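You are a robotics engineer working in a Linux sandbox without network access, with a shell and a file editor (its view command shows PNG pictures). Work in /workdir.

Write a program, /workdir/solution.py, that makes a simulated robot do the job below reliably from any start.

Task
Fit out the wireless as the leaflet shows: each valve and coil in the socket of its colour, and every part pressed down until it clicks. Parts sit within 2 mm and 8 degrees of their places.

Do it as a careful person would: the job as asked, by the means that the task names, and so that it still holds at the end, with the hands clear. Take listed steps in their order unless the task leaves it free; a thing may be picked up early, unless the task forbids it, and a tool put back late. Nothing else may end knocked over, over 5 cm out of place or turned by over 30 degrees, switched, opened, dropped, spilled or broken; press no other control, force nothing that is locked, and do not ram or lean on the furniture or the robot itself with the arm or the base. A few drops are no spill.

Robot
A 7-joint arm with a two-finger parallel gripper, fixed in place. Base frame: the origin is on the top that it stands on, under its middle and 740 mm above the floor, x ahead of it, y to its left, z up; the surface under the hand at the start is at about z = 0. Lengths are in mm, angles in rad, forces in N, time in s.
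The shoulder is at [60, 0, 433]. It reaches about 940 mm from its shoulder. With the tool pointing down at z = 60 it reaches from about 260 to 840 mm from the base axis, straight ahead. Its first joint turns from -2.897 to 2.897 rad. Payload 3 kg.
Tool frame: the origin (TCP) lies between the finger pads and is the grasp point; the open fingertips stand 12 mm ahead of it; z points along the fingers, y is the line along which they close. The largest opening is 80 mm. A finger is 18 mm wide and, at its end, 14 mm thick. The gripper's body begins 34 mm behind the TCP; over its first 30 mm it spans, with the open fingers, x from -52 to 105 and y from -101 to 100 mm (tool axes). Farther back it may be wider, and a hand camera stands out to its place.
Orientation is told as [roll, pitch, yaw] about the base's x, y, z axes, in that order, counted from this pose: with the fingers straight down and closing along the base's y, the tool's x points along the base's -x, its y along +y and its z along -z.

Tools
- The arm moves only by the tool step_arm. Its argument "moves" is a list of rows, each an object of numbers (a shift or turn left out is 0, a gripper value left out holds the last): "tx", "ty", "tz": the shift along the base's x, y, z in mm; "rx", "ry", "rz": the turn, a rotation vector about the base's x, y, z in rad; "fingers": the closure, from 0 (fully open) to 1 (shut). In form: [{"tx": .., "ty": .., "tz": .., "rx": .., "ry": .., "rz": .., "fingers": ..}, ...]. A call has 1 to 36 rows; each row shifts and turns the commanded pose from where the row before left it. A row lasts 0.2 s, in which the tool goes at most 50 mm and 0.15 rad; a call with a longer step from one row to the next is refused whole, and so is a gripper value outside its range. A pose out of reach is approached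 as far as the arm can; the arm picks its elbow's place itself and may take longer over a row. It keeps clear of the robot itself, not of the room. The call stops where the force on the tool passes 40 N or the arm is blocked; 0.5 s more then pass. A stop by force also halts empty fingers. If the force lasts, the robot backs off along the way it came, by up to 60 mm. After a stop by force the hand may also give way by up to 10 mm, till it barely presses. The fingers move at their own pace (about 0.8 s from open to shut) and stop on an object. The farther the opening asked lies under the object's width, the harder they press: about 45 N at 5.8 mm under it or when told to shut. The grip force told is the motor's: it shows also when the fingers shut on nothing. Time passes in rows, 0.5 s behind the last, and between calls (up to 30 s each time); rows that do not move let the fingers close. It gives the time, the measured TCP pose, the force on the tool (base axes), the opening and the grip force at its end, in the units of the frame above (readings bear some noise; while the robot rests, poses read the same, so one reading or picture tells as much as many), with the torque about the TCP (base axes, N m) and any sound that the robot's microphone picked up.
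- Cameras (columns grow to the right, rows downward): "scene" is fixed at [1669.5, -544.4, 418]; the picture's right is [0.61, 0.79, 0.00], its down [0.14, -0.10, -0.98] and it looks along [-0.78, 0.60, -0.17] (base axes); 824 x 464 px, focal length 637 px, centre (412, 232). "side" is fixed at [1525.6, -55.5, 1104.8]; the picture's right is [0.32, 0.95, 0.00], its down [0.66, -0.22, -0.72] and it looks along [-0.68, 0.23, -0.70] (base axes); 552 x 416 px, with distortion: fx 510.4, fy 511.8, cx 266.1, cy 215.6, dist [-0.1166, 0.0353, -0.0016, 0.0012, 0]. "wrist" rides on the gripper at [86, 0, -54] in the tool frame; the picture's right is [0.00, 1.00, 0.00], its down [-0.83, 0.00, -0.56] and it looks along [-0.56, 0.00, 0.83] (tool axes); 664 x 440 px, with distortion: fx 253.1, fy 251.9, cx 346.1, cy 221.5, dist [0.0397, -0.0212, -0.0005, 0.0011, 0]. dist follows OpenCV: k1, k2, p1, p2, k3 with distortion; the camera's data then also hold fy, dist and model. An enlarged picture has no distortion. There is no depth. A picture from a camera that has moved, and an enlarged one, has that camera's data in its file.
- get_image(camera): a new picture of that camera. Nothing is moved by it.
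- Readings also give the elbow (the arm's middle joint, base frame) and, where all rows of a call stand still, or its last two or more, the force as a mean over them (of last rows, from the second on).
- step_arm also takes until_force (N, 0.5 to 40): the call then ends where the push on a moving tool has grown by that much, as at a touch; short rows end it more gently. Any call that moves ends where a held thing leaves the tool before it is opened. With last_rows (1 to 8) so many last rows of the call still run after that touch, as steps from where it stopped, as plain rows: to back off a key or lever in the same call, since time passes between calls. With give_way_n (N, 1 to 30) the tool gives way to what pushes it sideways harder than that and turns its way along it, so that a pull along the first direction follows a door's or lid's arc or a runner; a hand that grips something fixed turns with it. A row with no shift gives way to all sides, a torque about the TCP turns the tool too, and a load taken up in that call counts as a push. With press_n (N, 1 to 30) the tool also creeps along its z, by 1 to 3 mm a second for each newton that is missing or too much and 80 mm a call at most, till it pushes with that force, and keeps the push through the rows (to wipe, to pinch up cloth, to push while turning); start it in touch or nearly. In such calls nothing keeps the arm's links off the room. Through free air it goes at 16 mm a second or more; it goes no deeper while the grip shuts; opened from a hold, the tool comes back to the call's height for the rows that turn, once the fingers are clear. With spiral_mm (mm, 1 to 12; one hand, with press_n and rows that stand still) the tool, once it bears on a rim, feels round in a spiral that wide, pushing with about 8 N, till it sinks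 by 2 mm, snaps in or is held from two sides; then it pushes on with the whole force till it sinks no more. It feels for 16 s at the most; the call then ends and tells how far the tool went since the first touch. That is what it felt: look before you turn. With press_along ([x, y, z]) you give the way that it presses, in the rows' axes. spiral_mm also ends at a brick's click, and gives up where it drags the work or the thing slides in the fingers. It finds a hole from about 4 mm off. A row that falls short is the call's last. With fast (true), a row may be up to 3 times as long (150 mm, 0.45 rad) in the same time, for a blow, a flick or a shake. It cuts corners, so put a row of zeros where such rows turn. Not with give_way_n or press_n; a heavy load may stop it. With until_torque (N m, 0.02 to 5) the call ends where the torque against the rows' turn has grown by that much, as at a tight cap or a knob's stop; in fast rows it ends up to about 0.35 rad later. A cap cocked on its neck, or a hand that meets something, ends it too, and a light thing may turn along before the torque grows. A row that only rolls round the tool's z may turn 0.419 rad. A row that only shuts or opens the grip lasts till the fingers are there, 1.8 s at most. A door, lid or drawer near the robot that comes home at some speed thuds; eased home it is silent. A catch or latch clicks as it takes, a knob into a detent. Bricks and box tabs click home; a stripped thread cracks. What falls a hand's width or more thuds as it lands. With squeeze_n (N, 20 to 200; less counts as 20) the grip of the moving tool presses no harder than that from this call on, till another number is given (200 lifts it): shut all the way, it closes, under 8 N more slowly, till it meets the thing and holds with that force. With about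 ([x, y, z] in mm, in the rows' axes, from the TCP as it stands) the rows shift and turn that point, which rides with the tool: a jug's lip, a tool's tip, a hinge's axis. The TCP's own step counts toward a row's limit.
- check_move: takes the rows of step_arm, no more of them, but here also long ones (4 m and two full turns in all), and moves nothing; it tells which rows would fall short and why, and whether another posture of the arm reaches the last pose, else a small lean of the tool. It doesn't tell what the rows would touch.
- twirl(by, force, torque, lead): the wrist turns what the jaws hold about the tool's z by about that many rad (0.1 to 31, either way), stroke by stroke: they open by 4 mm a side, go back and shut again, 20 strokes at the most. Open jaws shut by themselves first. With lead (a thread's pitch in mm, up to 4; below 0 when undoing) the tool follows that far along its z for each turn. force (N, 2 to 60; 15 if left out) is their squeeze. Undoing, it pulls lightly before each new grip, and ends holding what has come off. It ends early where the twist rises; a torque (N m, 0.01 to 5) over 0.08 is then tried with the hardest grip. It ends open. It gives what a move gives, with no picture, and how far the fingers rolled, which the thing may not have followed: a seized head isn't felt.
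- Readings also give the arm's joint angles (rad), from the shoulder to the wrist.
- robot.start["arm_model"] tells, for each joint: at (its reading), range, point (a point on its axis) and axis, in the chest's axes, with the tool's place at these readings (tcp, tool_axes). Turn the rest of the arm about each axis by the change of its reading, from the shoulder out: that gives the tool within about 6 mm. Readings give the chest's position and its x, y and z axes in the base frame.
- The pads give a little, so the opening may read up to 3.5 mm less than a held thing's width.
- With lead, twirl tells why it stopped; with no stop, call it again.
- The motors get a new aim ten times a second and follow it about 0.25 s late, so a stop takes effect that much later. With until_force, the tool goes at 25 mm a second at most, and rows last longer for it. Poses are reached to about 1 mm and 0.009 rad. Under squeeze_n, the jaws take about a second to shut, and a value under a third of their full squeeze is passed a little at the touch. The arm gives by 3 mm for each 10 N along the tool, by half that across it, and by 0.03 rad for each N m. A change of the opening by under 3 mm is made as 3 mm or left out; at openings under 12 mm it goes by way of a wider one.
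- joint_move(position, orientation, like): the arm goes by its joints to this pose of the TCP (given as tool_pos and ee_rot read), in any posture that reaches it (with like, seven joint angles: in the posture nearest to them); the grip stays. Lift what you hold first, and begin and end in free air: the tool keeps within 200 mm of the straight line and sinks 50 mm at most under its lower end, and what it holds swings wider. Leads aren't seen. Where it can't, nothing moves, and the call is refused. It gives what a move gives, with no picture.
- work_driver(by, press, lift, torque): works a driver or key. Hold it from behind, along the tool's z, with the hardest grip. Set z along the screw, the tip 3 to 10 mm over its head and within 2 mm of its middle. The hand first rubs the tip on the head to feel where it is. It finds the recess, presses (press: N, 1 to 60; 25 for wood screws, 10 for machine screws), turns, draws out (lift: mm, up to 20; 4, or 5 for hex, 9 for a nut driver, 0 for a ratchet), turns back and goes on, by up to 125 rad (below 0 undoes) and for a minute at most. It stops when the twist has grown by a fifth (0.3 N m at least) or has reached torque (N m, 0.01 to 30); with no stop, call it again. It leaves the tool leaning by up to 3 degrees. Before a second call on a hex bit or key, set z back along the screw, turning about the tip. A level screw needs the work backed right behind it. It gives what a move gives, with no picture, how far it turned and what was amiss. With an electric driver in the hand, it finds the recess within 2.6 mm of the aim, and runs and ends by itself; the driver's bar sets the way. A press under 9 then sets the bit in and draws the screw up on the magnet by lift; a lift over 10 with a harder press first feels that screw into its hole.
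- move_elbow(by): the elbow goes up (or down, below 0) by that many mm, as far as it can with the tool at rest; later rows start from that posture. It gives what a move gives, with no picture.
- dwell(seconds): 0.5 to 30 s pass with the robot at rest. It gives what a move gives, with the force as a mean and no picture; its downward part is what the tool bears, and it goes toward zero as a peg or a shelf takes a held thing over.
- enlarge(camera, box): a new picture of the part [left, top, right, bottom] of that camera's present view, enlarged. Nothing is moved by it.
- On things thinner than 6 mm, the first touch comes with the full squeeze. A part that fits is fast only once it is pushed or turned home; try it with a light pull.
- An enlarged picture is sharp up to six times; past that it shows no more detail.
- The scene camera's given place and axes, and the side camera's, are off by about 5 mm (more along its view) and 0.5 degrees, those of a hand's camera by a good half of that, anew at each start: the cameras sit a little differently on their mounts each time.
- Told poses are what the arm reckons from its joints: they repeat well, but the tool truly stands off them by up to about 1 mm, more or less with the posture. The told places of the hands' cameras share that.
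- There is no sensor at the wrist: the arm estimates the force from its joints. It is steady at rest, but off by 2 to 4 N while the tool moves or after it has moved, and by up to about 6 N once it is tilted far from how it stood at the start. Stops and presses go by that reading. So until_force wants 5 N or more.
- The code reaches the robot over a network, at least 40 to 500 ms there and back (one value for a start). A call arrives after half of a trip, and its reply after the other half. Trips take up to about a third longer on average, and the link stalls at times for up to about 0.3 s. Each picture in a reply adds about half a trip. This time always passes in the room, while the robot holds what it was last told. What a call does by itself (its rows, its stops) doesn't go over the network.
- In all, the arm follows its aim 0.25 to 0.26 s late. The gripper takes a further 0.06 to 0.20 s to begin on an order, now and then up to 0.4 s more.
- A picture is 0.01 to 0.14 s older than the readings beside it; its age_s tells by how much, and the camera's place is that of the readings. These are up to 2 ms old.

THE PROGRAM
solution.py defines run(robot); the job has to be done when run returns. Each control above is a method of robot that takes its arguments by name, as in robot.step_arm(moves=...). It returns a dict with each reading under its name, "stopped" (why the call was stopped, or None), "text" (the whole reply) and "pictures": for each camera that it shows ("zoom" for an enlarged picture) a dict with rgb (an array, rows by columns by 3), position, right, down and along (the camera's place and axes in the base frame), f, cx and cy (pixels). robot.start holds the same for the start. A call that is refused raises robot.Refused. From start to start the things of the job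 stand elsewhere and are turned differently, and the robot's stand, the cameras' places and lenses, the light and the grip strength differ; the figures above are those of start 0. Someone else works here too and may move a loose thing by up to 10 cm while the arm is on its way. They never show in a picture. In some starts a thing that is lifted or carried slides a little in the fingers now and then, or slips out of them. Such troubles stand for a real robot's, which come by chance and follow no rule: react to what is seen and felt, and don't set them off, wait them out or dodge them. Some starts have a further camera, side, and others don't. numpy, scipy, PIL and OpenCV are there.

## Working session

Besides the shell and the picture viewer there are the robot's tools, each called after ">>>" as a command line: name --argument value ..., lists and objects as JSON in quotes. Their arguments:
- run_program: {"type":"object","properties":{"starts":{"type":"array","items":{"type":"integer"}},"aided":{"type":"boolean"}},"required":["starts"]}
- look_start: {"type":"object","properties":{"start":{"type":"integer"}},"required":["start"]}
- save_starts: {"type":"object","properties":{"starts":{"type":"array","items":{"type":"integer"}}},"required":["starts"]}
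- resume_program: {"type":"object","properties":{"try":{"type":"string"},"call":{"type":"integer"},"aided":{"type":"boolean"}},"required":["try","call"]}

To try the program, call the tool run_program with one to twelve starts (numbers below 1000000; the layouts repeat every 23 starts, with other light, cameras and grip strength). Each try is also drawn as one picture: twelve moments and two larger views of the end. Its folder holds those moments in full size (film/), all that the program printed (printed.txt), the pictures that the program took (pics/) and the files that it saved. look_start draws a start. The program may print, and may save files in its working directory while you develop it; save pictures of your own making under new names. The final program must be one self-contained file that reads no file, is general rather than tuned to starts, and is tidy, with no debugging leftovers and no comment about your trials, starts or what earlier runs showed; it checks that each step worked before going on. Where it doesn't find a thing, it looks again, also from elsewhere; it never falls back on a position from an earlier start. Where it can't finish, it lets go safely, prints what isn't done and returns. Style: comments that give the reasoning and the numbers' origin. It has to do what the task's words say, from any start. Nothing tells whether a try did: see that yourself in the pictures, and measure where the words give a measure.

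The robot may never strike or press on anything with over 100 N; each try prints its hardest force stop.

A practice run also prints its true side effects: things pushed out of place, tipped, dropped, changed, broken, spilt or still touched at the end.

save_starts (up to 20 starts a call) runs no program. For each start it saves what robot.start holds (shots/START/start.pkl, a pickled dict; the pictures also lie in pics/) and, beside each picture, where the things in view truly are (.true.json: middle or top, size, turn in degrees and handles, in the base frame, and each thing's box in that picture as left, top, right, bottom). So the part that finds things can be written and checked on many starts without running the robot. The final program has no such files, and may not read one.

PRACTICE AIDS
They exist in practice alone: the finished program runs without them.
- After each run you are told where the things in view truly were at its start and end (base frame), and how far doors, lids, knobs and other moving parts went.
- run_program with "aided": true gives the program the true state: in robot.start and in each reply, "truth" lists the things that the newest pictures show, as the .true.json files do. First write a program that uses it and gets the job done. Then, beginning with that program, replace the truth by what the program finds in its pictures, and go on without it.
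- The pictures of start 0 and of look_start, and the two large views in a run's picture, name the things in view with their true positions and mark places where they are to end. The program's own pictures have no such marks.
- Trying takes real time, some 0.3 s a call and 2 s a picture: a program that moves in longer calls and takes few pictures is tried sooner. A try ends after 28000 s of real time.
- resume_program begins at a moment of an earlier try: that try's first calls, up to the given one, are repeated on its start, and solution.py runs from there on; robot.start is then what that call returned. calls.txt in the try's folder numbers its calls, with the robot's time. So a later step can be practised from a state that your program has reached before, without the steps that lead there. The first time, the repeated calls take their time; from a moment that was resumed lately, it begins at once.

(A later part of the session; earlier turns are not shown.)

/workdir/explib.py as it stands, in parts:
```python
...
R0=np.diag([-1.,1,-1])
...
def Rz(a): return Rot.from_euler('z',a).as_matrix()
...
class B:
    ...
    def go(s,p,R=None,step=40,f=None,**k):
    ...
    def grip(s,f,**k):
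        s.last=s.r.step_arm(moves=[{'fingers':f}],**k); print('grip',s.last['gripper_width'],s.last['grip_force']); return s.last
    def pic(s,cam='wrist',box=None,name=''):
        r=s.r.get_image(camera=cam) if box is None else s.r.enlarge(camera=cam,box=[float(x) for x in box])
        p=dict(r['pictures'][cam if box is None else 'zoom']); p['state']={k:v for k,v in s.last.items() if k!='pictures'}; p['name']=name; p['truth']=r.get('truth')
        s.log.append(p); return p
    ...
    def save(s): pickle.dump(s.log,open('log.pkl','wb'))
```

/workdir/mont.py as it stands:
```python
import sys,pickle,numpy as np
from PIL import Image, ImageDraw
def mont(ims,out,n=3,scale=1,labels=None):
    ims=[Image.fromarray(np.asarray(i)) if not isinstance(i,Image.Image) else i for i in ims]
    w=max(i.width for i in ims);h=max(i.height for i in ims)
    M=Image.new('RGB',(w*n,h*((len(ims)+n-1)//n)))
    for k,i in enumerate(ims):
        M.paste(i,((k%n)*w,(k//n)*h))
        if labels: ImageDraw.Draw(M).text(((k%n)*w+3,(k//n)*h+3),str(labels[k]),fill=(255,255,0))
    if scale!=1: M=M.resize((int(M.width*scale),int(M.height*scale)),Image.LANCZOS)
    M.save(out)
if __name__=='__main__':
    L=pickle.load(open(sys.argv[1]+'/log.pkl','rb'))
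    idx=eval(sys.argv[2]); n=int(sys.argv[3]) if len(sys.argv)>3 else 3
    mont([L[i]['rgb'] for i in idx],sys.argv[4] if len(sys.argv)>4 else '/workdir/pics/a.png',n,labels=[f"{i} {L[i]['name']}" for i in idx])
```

View /workdir/pics/a.png

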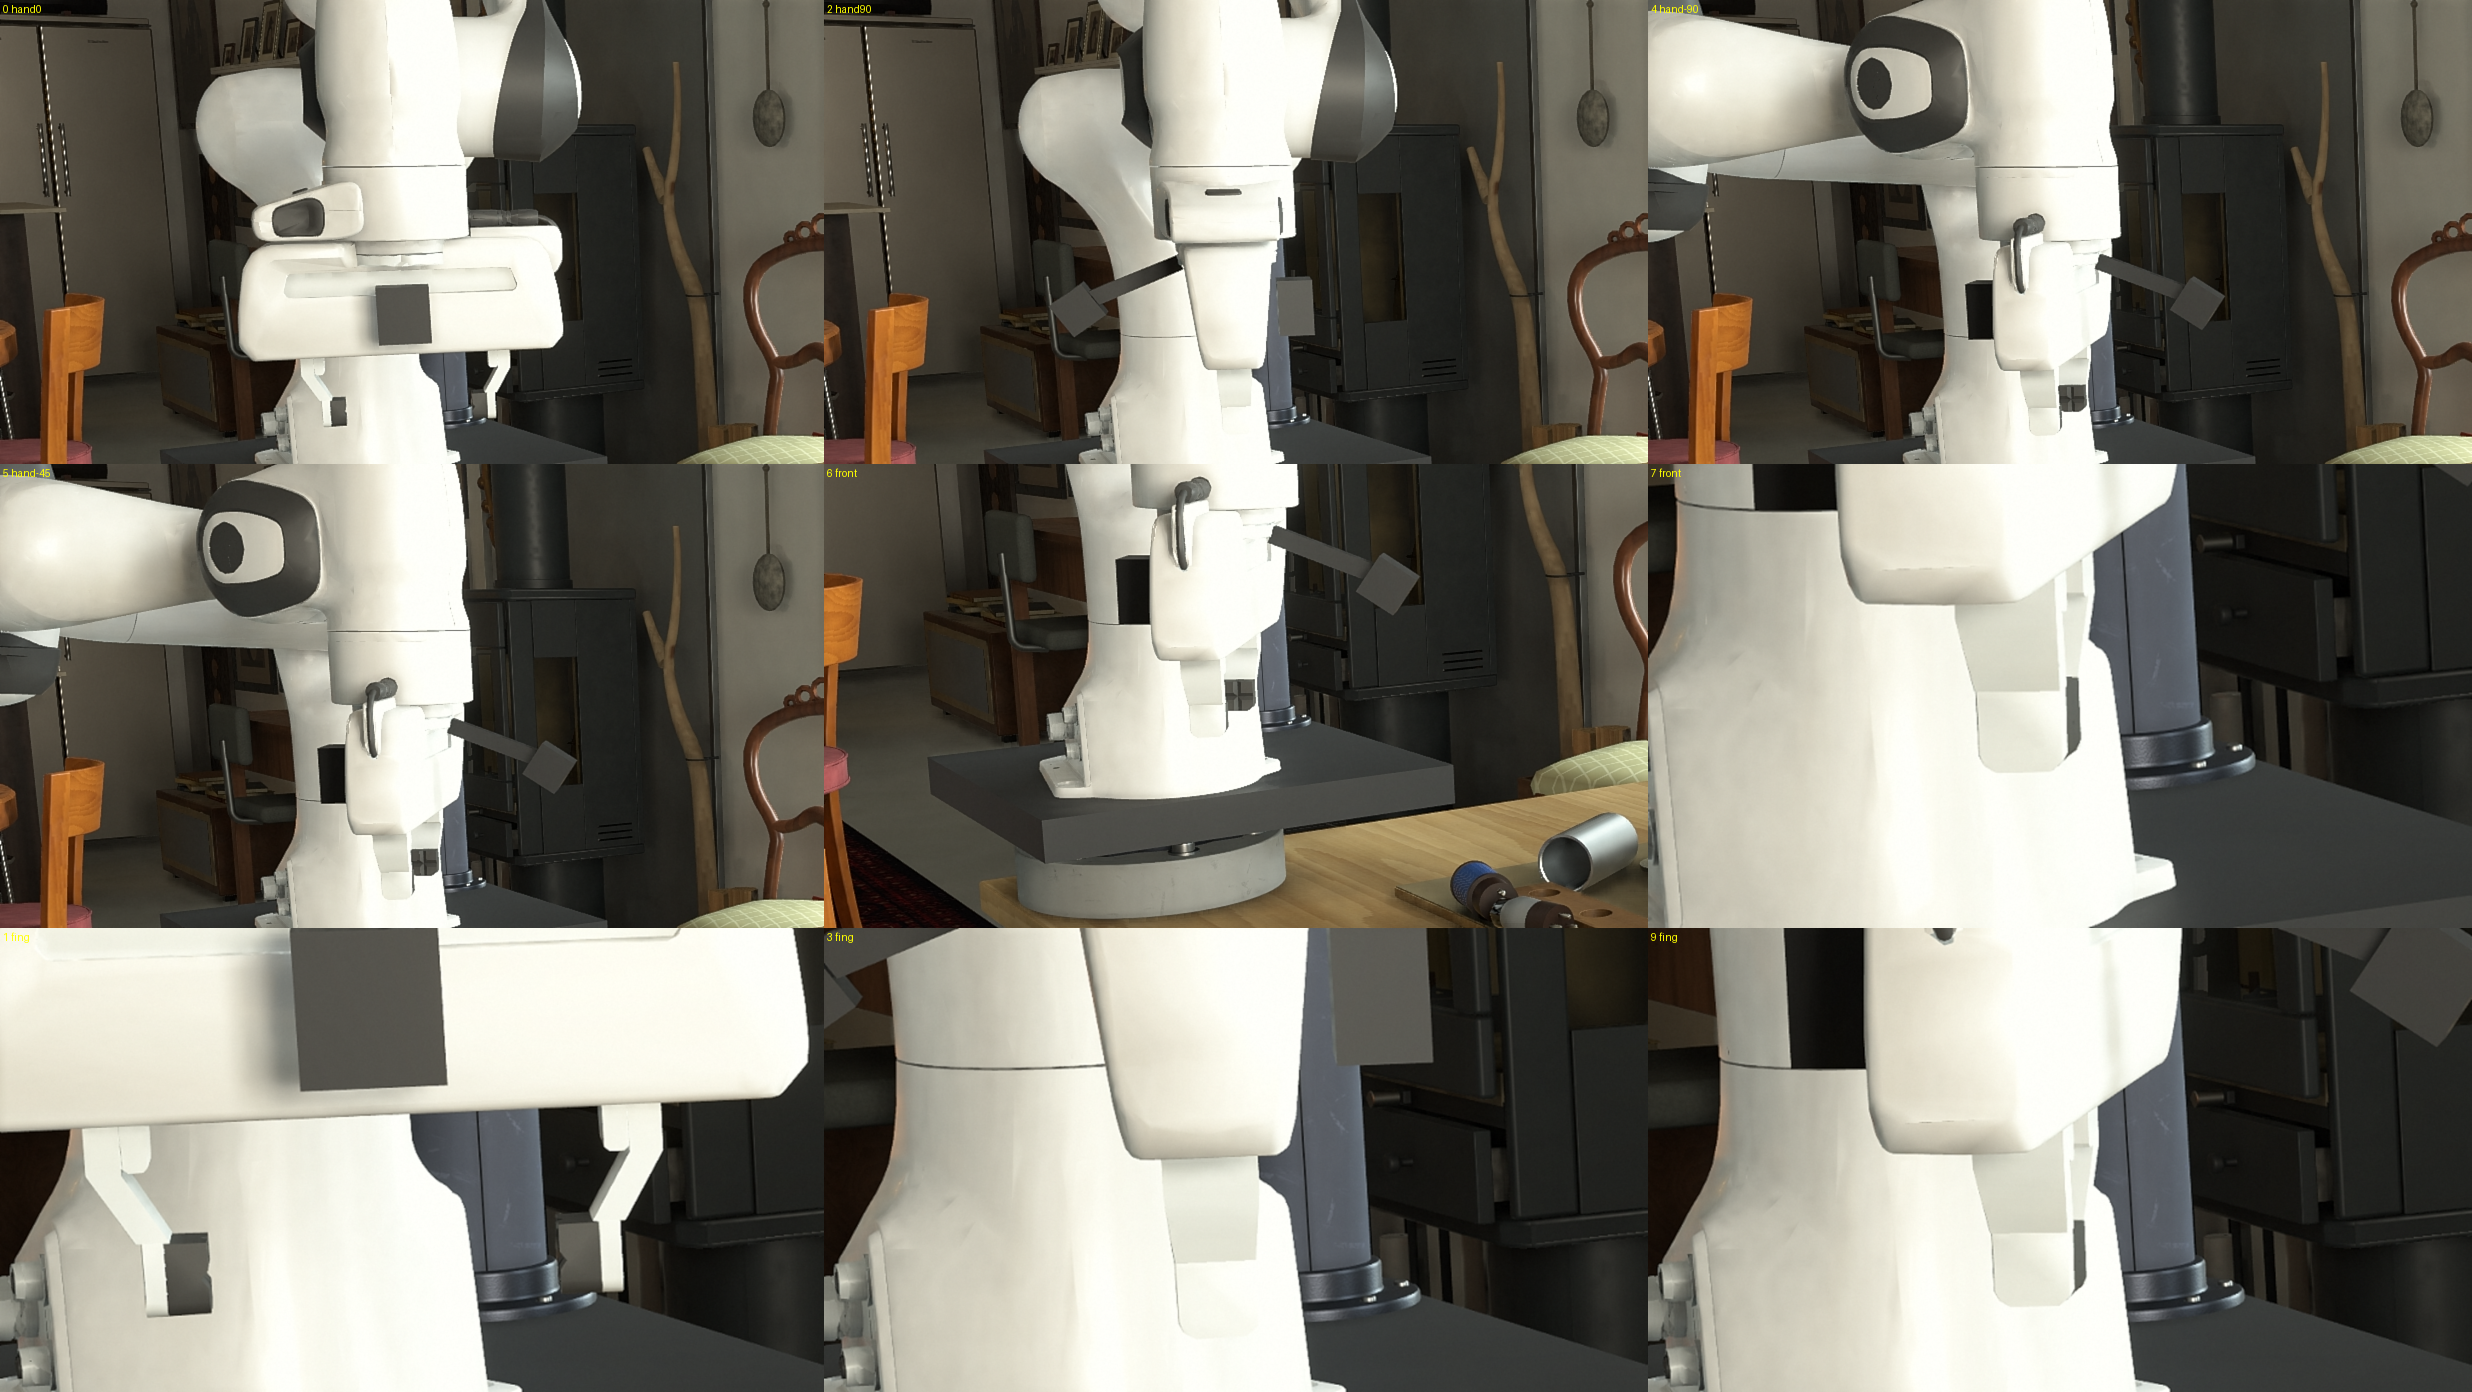

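View /workdir/pics/b.png

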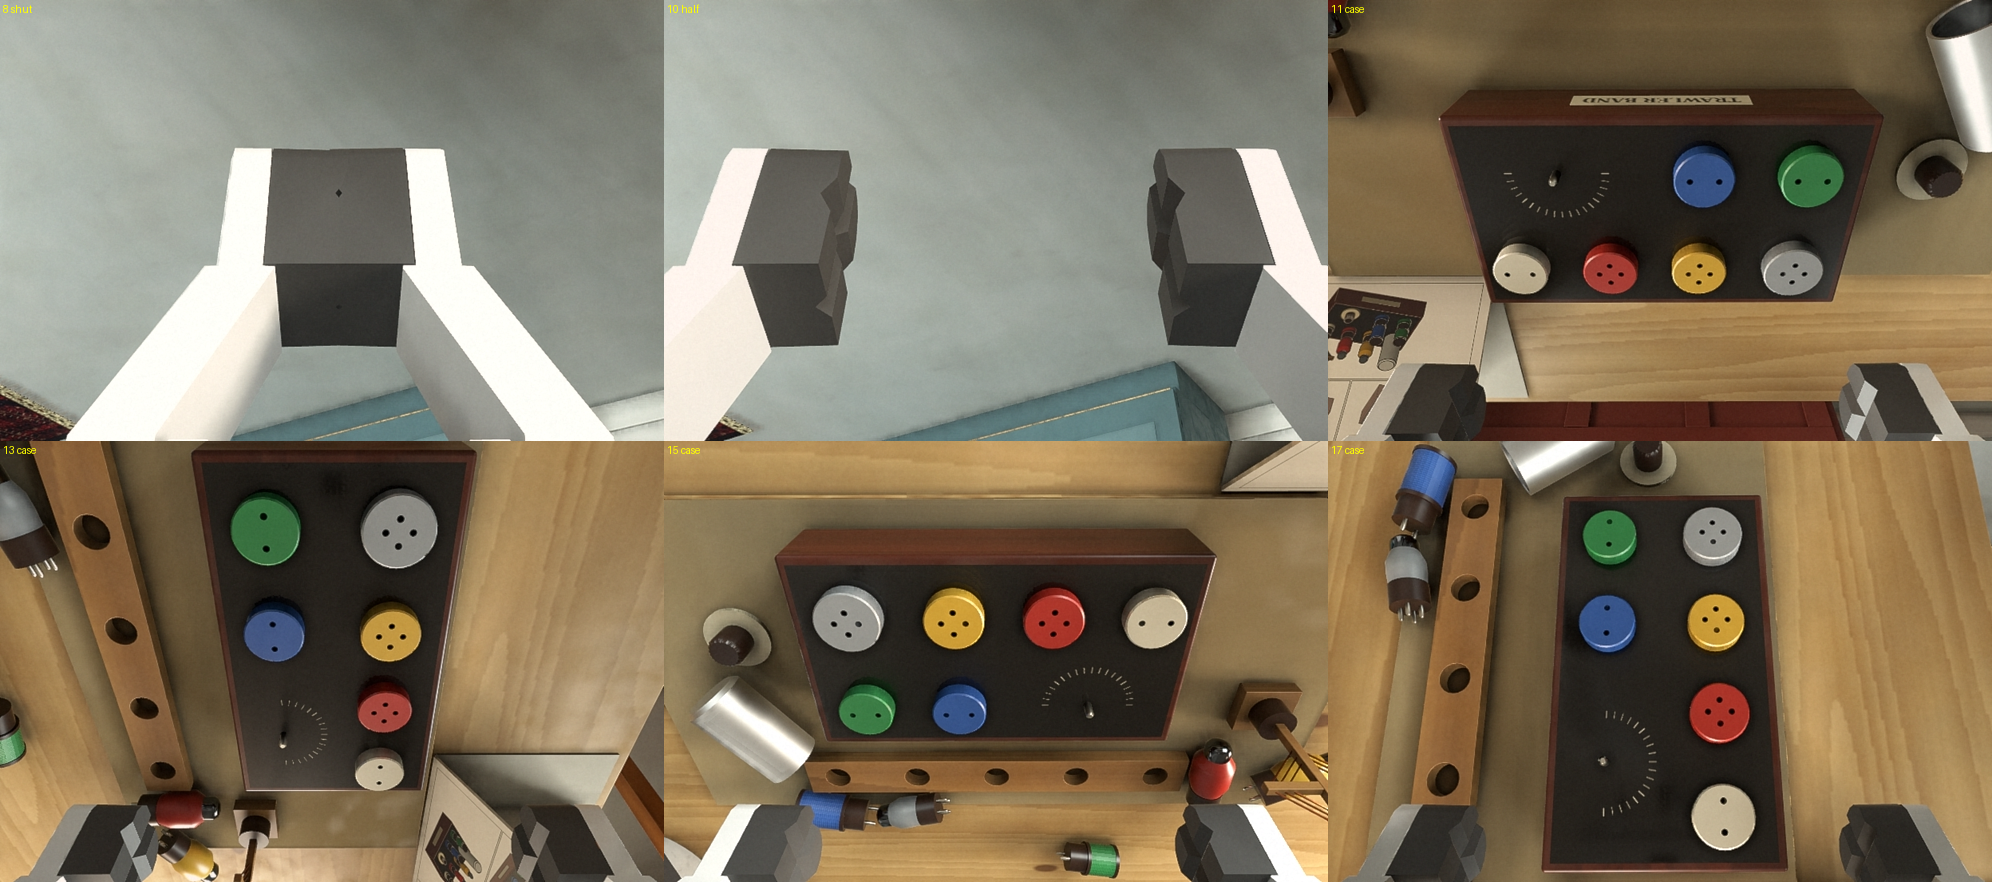

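```bash
cd /workdir; cat > meas2.py <<'E'
import pickle,numpy as np,cv2
from scipy.optimize import least_squares
from scipy.spatial.transform import Rotation as Rot
from explib import *
LA=pickle.load(open('runs/004_start0/log.pkl','rb')); LB=pickle.load(open('runs/005_start0/log.pkl','rb'))
L=[LA[i] for i in [0,2,3,4,5,6,7]]+LB[11:]
def proj(p,X,x=np.zeros(6)):
    C=np.array([p['right'],p['down'],p['along']])
    q=(np.atleast_2d(X)-p['position'])@C.T
    q=Rot.from_rotvec(x[3:6]).apply(q-x[:3])
    return q[:,:2]/q[:,2:]*p['f']+[p['cx'],p['cy']]
def back(p,uv,z):
    C=np.array([p['right'],p['down'],p['along']])
    d=np.array([(uv[0]-p['cx'])/p['f'],(uv[1]-p['cy'])/p['f'],1])@C
    return p['position']+d*(z-p['position'][2])/d[2]
N=[4,4,4,2,2,2]; S0=np.array([(382,414),(452,414),(518,414),(585,414),(382,336),(452,336)],float)
offs={4:[(1,0),(0,1),(-1,0),(0,-1)],2:[(1,0),(-1,0)]}
obs=[]
if __name__=='__main__':
  for i,p in enumerate(L):
    g=p['rgb'].max(2)
    n,lab,st,c=cv2.connectedComponentsWithStats((g<100).astype(np.uint8))
    for k in range(1,n):
        X=back(p,c[k],78)
        r=np.sqrt(st[k,4]/np.pi)*np.linalg.norm(p['position']-X)/p['f']
        if 1.4<r<2.8 and abs(st[k,2]-st[k,3])<4:
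            j=np.argmin(np.linalg.norm(S0-X[:2],axis=1)); o=offs[N[j]]
            if np.linalg.norm(S0[j]-X[:2])>14: continue
            o=o[np.argmax([np.dot(a,X[:2]-S0[j]) for a in o])]
            obs.append((i,j,o,c[k]))
  def res(x):
    S=x[6:18].reshape(6,2); out=[]
    for i,j,o,uv in obs:
        r=x[19] if N[j]==4 else x[20]
        out+=list((proj(L[i],np.r_[S[j]+r*np.array(o),x[18]]+x[21+3*i:24+3*i],x[:6])[0]-uv))
    out+=list(x[:3]/3*.3)+list(x[3:6]/.005*.3)+list(x[21:]/.4*.3)
    return np.array(out)
  x0=np.r_[np.zeros(6),S0.ravel(),78,8,9.5,np.zeros(3*len(L))]
  s=least_squares(res,x0,loss='soft_l1',f_scale=.5)
  np.set_printoptions(suppress=True,linewidth=150)
  print(np.round(s.x[:6],4),np.round(s.x[6:18].reshape(6,2)-[480,375],2),np.round(s.x[18:21],2), np.round(s.x[21:].reshape(-1,3),2),np.std(s.fun))
  np.save('cal0.npy',s.x[:6])
E
python3 meas2.py
```

```text
[-0.2706 -0.8357  2.2302 -0.0025  0.0001 -0.0009] [[-98.69  38.57]
 [-28.61  38.58]
 [ 37.49  38.6 ]
 [104.49  38.61]
 [-98.68 -39.55]
 [-28.55 -39.54]] [79.71  8.01  9.49] [[ 0.02  0.12 -0.03]
 [-0.   -0.23 -0.03]
 [-0.1  -0.06 -0.13]
 [-0.24 -0.02 -0.05]
 [-0.14  0.13 -0.06]
 [ 0.06 -0.02 -0.  ]
 [-0.05  0.17  0.06]
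 [ 0.59  0.01  0.  ]
 [ 0.15 -0.13  0.12]
 [-0.18  0.   -0.15]
 [-0.12 -0.02 -0.16]
 [-0.13 -0.09 -0.28]
 [ 0.33 -0.11  0.22]
 [ 0.11  0.17  0.33]
 [ 0.01  0.28  0.34]
 [-0.16 -0.18 -0.14]] 0.10108872356081529
```

```bash
cd /workdir; cat > meas3.py <<'E'
from meas2 import *
from mont import mont
cal=np.load('cal0.npy')
def cam(p):
    C=np.array([p['right'],p['down'],p['along']])
    return dict(p,position=p['position']+cal[:3]@C+[.6,.45,.3],C=Rot.from_rotvec(cal[3:]).as_matrix()@C)
def pr(p,X):
    q=(X-p['position'])@p['C'].T
    return q[...,:2]/q[...,2:]*p['f']+[p['cx'],p['cy']]
def ray(p,uv):
    d=np.array([(uv[0]-p['cx'])/p['f'],(uv[1]-p['cy'])/p['f'],1])@p['C']; return d/np.linalg.norm(d)
def ortho(p,O,a,b,ra,rb,s=8,grid=10):
    A,Bb=np.meshgrid(np.arange(ra[0],ra[1],1/s),np.arange(rb[0],rb[1],1/s))
    uv=pr(p,np.array(O)+A[...,None]*a+Bb[...,None]*b).astype(np.float32)
    im=cv2.remap(p['rgb'],uv[...,0],uv[...,1],cv2.INTER_CUBIC); im=(255*(im/255.)**.7).astype(np.uint8)
    for x in range(int(np.ceil(ra[0]/grid))*grid,int(ra[1]),grid):
        u=int((x-ra[0])*s); im[::3,u]=(0,255,255); cv2.putText(im,str(x),(u+2,12),0,.4,(255,255,255))
    for y in range(int(np.ceil(rb[0]/grid))*grid,int(rb[1]),grid):
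        v=int((y-rb[0])*s); im[v,::3]=(0,255,255); cv2.putText(im,str(y),(2,v-2),0,.4,(255,255,255))
    return im
def tri(obs):
    A=np.zeros((3,3));b=np.zeros(3)
    for p,uv in obs:
        d=ray(p,uv); M=np.eye(3)-np.outer(d,d); A+=M; b+=M@p['position']
    return np.linalg.solve(A,b)
LA=[cam(p) for p in LA]; LB=[cam(p) for p in LB]
if __name__=='__main__':
    np.set_printoptions(suppress=True,precision=1)
    print('spindle top',tri([(LA[8],(1693-1328,1091-882)),(LB[11],(1552-1328,181)),(LB[15],(1090-664,712-441)),(LB[13],(283,743-441))]))
    print('tick',tri([(LA[8],(1691-1328,1268-882)),(LB[11],(1564-1328,217)),(LB[15],(1089-664,667-441))]))
    print('panel corner',tri([(LA[8],(1371-1328,921-882)),(LB[11],(1449-1328,125)),(LB[15],(1163-664,737-441))]))
    ims=[]
    for i,c,yaw,L_ in ((16,(692,210,29),None,93),(14,(391,155,26),None,79),(13,(313,158,29),None,81),(15,(587,58,19),None,69),(12,(263,282,36),None,93)):
        p=LA[i]; c=np.array(c,float)
        e={16:((864,1111),(1172,1101)),14:((1556,692),(1816,636)),13:((884,651),(1172,699)),15:((429,1130),(195,1090)),12:((254,543),(415,783))}[i]
        e=[np.array(x)-[((i-9)%3)*664,((i-9)//3)*441] for x in e]
        P=[p['position']+ray(p,x)*(c[2]-p['position'][2])/ray(p,x)[2] for x in e]
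        a=(P[1]-P[0]); a/=np.linalg.norm(a); v=c-p['position']; b=np.cross(a,v); b/=np.linalg.norm(b)
        O=P[0]+a*((c-P[0])@a)-a*L_/2
        ims.append(ortho(p,O,a,b,(-8,102),(-32,32)))
    ims.append(ortho(LA[17],(725,290,13),np.array([0,0,1.]),np.array([1.,0,0]),(-10,155),(-50,50),s=5))
    mont(ims,'pics/a.png',2)
    ims=[ortho(LA[9],(480,310,24),np.array([1.,0,0]),np.array([0,1.,0]),(-210,260),(-140,10),s=4),ortho(LB[15],(480,310,24),np.array([1.,0,0]),np.array([0,1.,0]),(-170,300),(-140,20),s=4),ortho(LA[17],(480,310,24),np.array([1.,0,0]),np.array([0,1.,0]),(150,330),(-80,60),s=4)]
    mont(ims,'pics/b.png',1)
E
python3 meas3.py
```

```text
spindle top [550.7 336.3  77.9]
tick [549.1 371.   67.8]
panel corner [614.4 302.1  67.8]
```

View /workdir/pics/a.png

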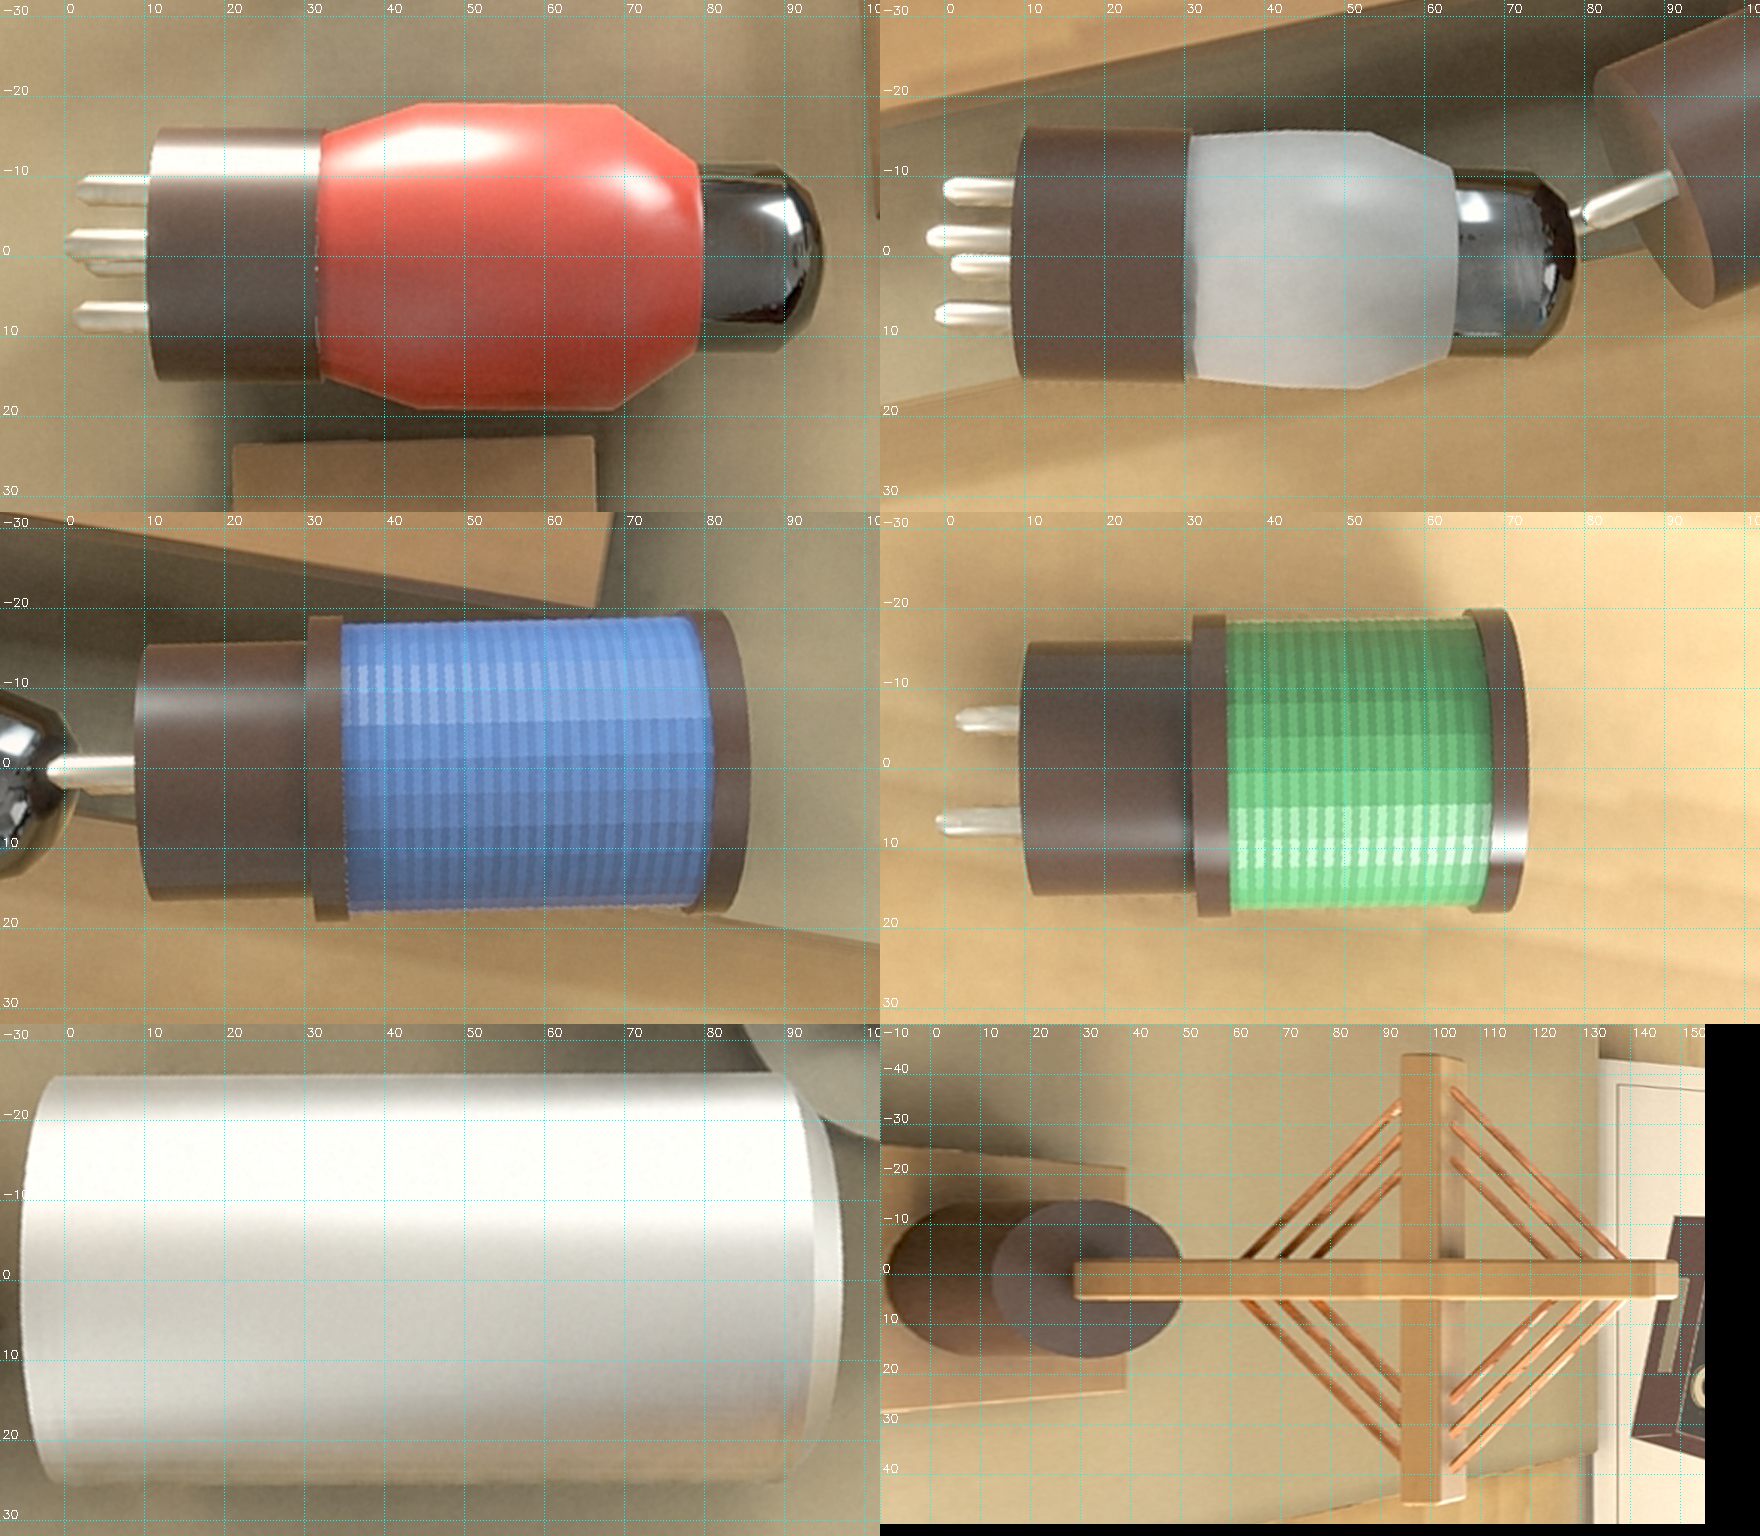

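View /workdir/pics/b.png

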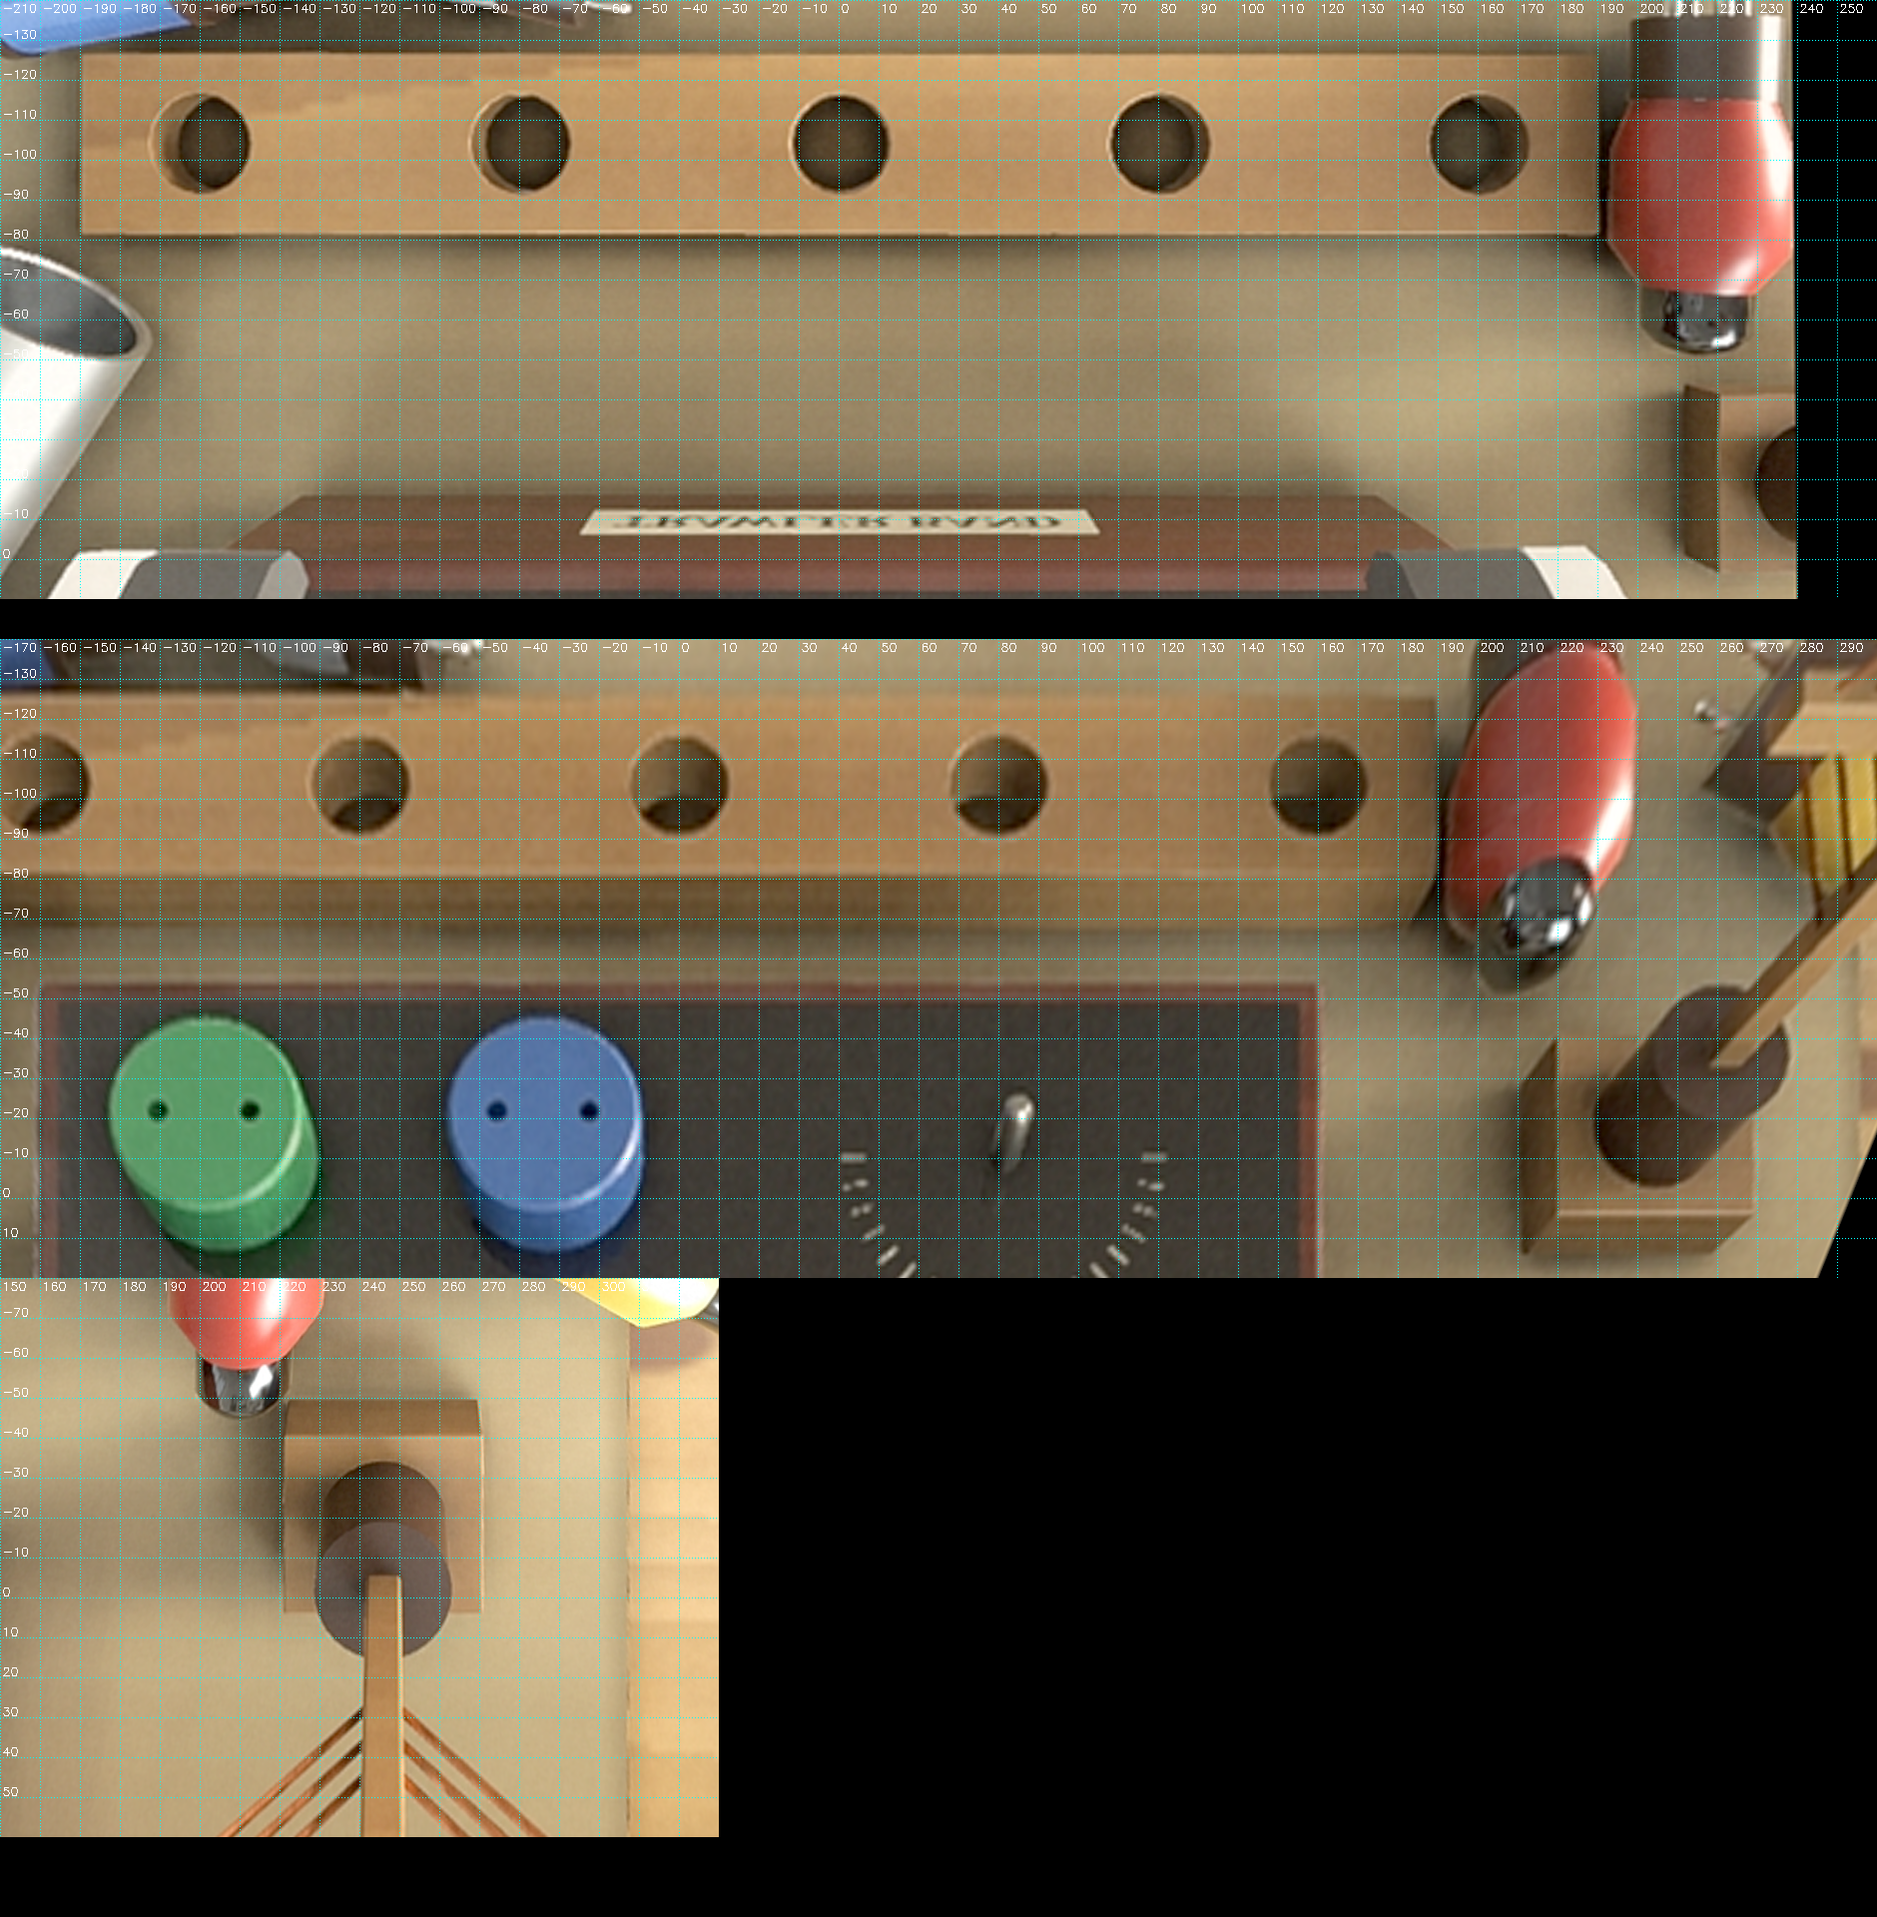

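```bash
cd /workdir
cat > e3.py <<'E'
def show(r,tag=''):
    print(tag,r['tool_pos'],r['ee_rot'],'F',r['wrist_force'],'T',r['torque'],r['gripper_width'],r['grip_force'],r['stopped'],{k:v for k,v in r.items() if k not in ('stopped', 'text', 'time_s', 'tool_pos', 'ee_rot', 'wrist_force', 'torque', 'gripper_width', 'grip_force', 'joint angles', 'elbow', "joints allow a turn about the tool's z of", 'chest position', 'chest axes', 'truth', 'pictures')})
def fine(b,p,R):
    for i in range(4):
        d=np.array(p)-b.p; w=Rot.from_matrix(R@b.R.T).as_rotvec()
        if np.linalg.norm(d)<.3 and np.linalg.norm(w)<.004: break
        b.go(p,R)
def run(robot):
    b=B(robot)
    b.go([640,-345,200],R0); fine(b,[640,-345,130],R0); fine(b,[640,-345,24+52],R0)
    b.grip(1,squeeze_n=40); show(b.last)
    b.go([640,-345,170],R0); b.pic('wrist',[240,200,450,400],'held')
    print(b.log[-1]['truth'])
    b.go([518,-137,170],R0)
    for off,yaw in ((4,0),(3,0),(2,0),(1,0),(0,25),(0,15),(0,8),(0,0)):
        R=Rz(yaw*D)@R0
        print('== off',off,yaw)
        fine(b,[518+off,-137,80+52+15],R)
        b.last=robot.step_arm(moves=[{'tz':-2}]*9,until_force=8); show(b.last,'touch')
        b.pic('wrist',[280,180,410,300],'touch%d'%off); print([t for t in b.log[-1]['truth'] if 'red' in t['name']])
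        if off==0 and yaw==0: break
        b.go(b.p+[0,0,20]); show(b.last,'up')
    for i in range(8):
        b.last=robot.step_arm(moves=[{'tz':-1}]*2); show(b.last,'push')
    print(b.last['text'])
    b.pic('wrist',[280,180,410,300],'pushed'); print([t for t in b.log[-1]['truth'] if 'red' in t['name']])
    b.grip(0); b.go(b.p+[0,0,100]); b.pic('wrist')
    b.save()
E
cat explib.py e3.py > solution.py
```

```text
(no output)
```

>>> run_program --starts '[2]' --aided true

```text
start 2: the program ran to its end; ended at 85 s after 80 calls; force stops 0; side effects: none; picture: runs/006_start2/film.png
truly, at the start (base frame, mm): grey radio valve middle [381.0, -383.0, 26.0], turned 90.0 degrees; gold radio valve middle [282.0, -440.0, 19.0], turned -157.0 degrees; red radio valve middle [640.0, -345.0, 60.0], turned 0.0 degrees; green tuning coil middle [628.0, -436.0, 19.0], turned -175.0 degrees; blue tuning coil middle [471.0, -393.0, 29.0], turned 79.0 degrees; frame aerial middle [786.0, -271.0, 20.0], turned -145.0 degrees; screening can middle [211.0, -228.0, 35.0], turned 116.0 degrees; tuning knob middle [245.0, -145.0, 24.0], turned 0.0 degrees; wireless case middle [480.0, -175.0, 46.0], turned 0.0 degrees; beige work board middle [480.0, -240.0, 12.0], turned 0.0 degrees
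truly, at the end (base frame, mm): grey radio valve middle [381.0, -383.0, 26.0], turned 90.0 degrees; gold radio valve middle [282.0, -440.0, 19.0], turned -157.0 degrees; red radio valve middle [520.0, -137.0, 116.0], turned 0.0 degrees; green tuning coil middle [628.0, -436.0, 19.0], turned -175.0 degrees; blue tuning coil middle [471.0, -393.0, 29.0], turned 79.0 degrees; frame aerial middle [786.0, -271.0, 20.0], turned -145.0 degrees; screening can middle [211.0, -228.0, 35.0], turned 116.0 degrees; tuning knob middle [245.0, -145.0, 24.0], turned 0.0 degrees; wireless case middle [480.0, -175.0, 46.0], turned 0.0 degrees; beige work board middle [480.0, -240.0, 12.0], turned 0.0 degrees; wireless leaflet middle [850.0, 25.0, 133.0], turned 0.0 degrees
9 -0.1   2.44  0.13  0.32 -0.38] [-0.7, -1.3, 0.3]
go [ 518 -137  147] -> [517.3, -137.0, 146.5] [0.001, 0.002, -0.003] None [-0.17  0.39 -0.1   2.45  0.13  0.31 -0.38] [-1.0, -0.7, -0.1]
go [ 518 -137  147] -> [517.3, -136.8, 147.5] [0.0, -0.006, 0.003] None [-0.18  0.38 -0.1   2.45  0.13  0.3  -0.39] [-0.9, -0.6, 0.1]
touch [517.7, -137.0, 136.9] [0.0, -0.006, 0.003] F [-0.2, -2.3, 0.3] T [0.19, 0.04, 0.05] 37.0 34.5 stopped in row 8: the force on the tool changed by as much as was asked; the commanded pose now lies on the row's line, as far along as the tool got {'stopped in row 8': "the force on the tool changed by as much as was asked; the commanded pose now lies on the row's line, as far along as the tool got"}
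[{'name': 'red radio valve', 'centre': [518.0, -137.0, 121.0], 'size': [38.0, 38.0, 93.0], 'yaw': 0.0, 'tilt': 0, 'foot_top_z': [74.0, 168.0]}]
push [517.8, -137.1, 136.9] [0.002, -0.006, 0.003] F [-1.2, -2.2, 3.3] T [0.22, 0.1, 0.04] 37.0 34.7 None {}
push [517.9, -137.1, 136.9] [0.002, -0.004, 0.003] F [-2.5, -1.8, 8.3] T [0.24, 0.2, 0.05] 37.0 35.3 None {}
push [518.6, -137.2, 136.4] [0.002, -0.002, 0.004] F [-3.2, -1.6, 11.8] T [0.22, 0.26, 0.09] 37.0 35.2 None {}
push [518.7, -137.2, 135.9] [0.002, -0.007, 0.003] F [-2.5, -1.3, 14.7] T [0.21, 0.29, 0.06] 37.0 35.1 None {}
push [518.9, -137.3, 135.2] [0.002, -0.007, 0.003] F [-3.2, -1.0, 17.8] T [0.3, 0.25, 0.02] 37.0 35.2 None {}
push [519.8, -137.2, 135.0] [0.002, -0.009, 0.002] F [-4.3, -0.1, 20.7] T [0.2, 0.25, 0.02] 37.0 35.9 None {}
push [519.7, -137.2, 132.1] [0.0, -0.01, 0.002] F [-2.4, -1.2, 19.5] T [0.06, 0.19, 0.11] 37.0 35.5 None {'heard': 'snap'}
push [519.6, -137.4, 131.9] [0.002, -0.014, 0.002] F [-2.6, 0.0, 23.9] T [0.03, 0.07, 0.06] 37.0 35.2 None {}
time_s: 81.2
tool_pos: [519.6, -137.4, 131.9]
ee_rot: [0.002, -0.014, 0.002]
wrist_force: [-2.6, 0.0, 23.9]
torque: [0.03, 0.07, 0.06]
gripper_width: 37.0
grip_force: 35.2
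joint angles: [-0.192, 0.433, -0.077, 2.438, 0.143, 0.262, -0.4]
elbow: [262.0, -46.0, 685.2]
joints allow a turn about the tool's z of: [3.142, -4.189]
chest position: [-0.2, 0.0, 432.9]
chest axes: [[1.0, 0.0, 0.0004], [0.0, 1.0, -0.0001], [-0.0004, 0.0001, 1.0]]
[{'name': 'red radio valve', 'centre': [520.0, -137.0, 116.0], 'size': [38.0, 38.0, 93.0], 'yaw': 0.0, 'tilt': 2, 'foot_top_z': [69.0, 163.0]}]
grip 79.9 0.0
go [ 519.4 -137.3  231.9] -> [517.8, -137.1, 221.5] [0.0, -0.005, 0.002] None [-0.14  0.18 -0.14  2.48  0.06  0.48 -0.34] [-1.6, -0.9, 0.9]
```

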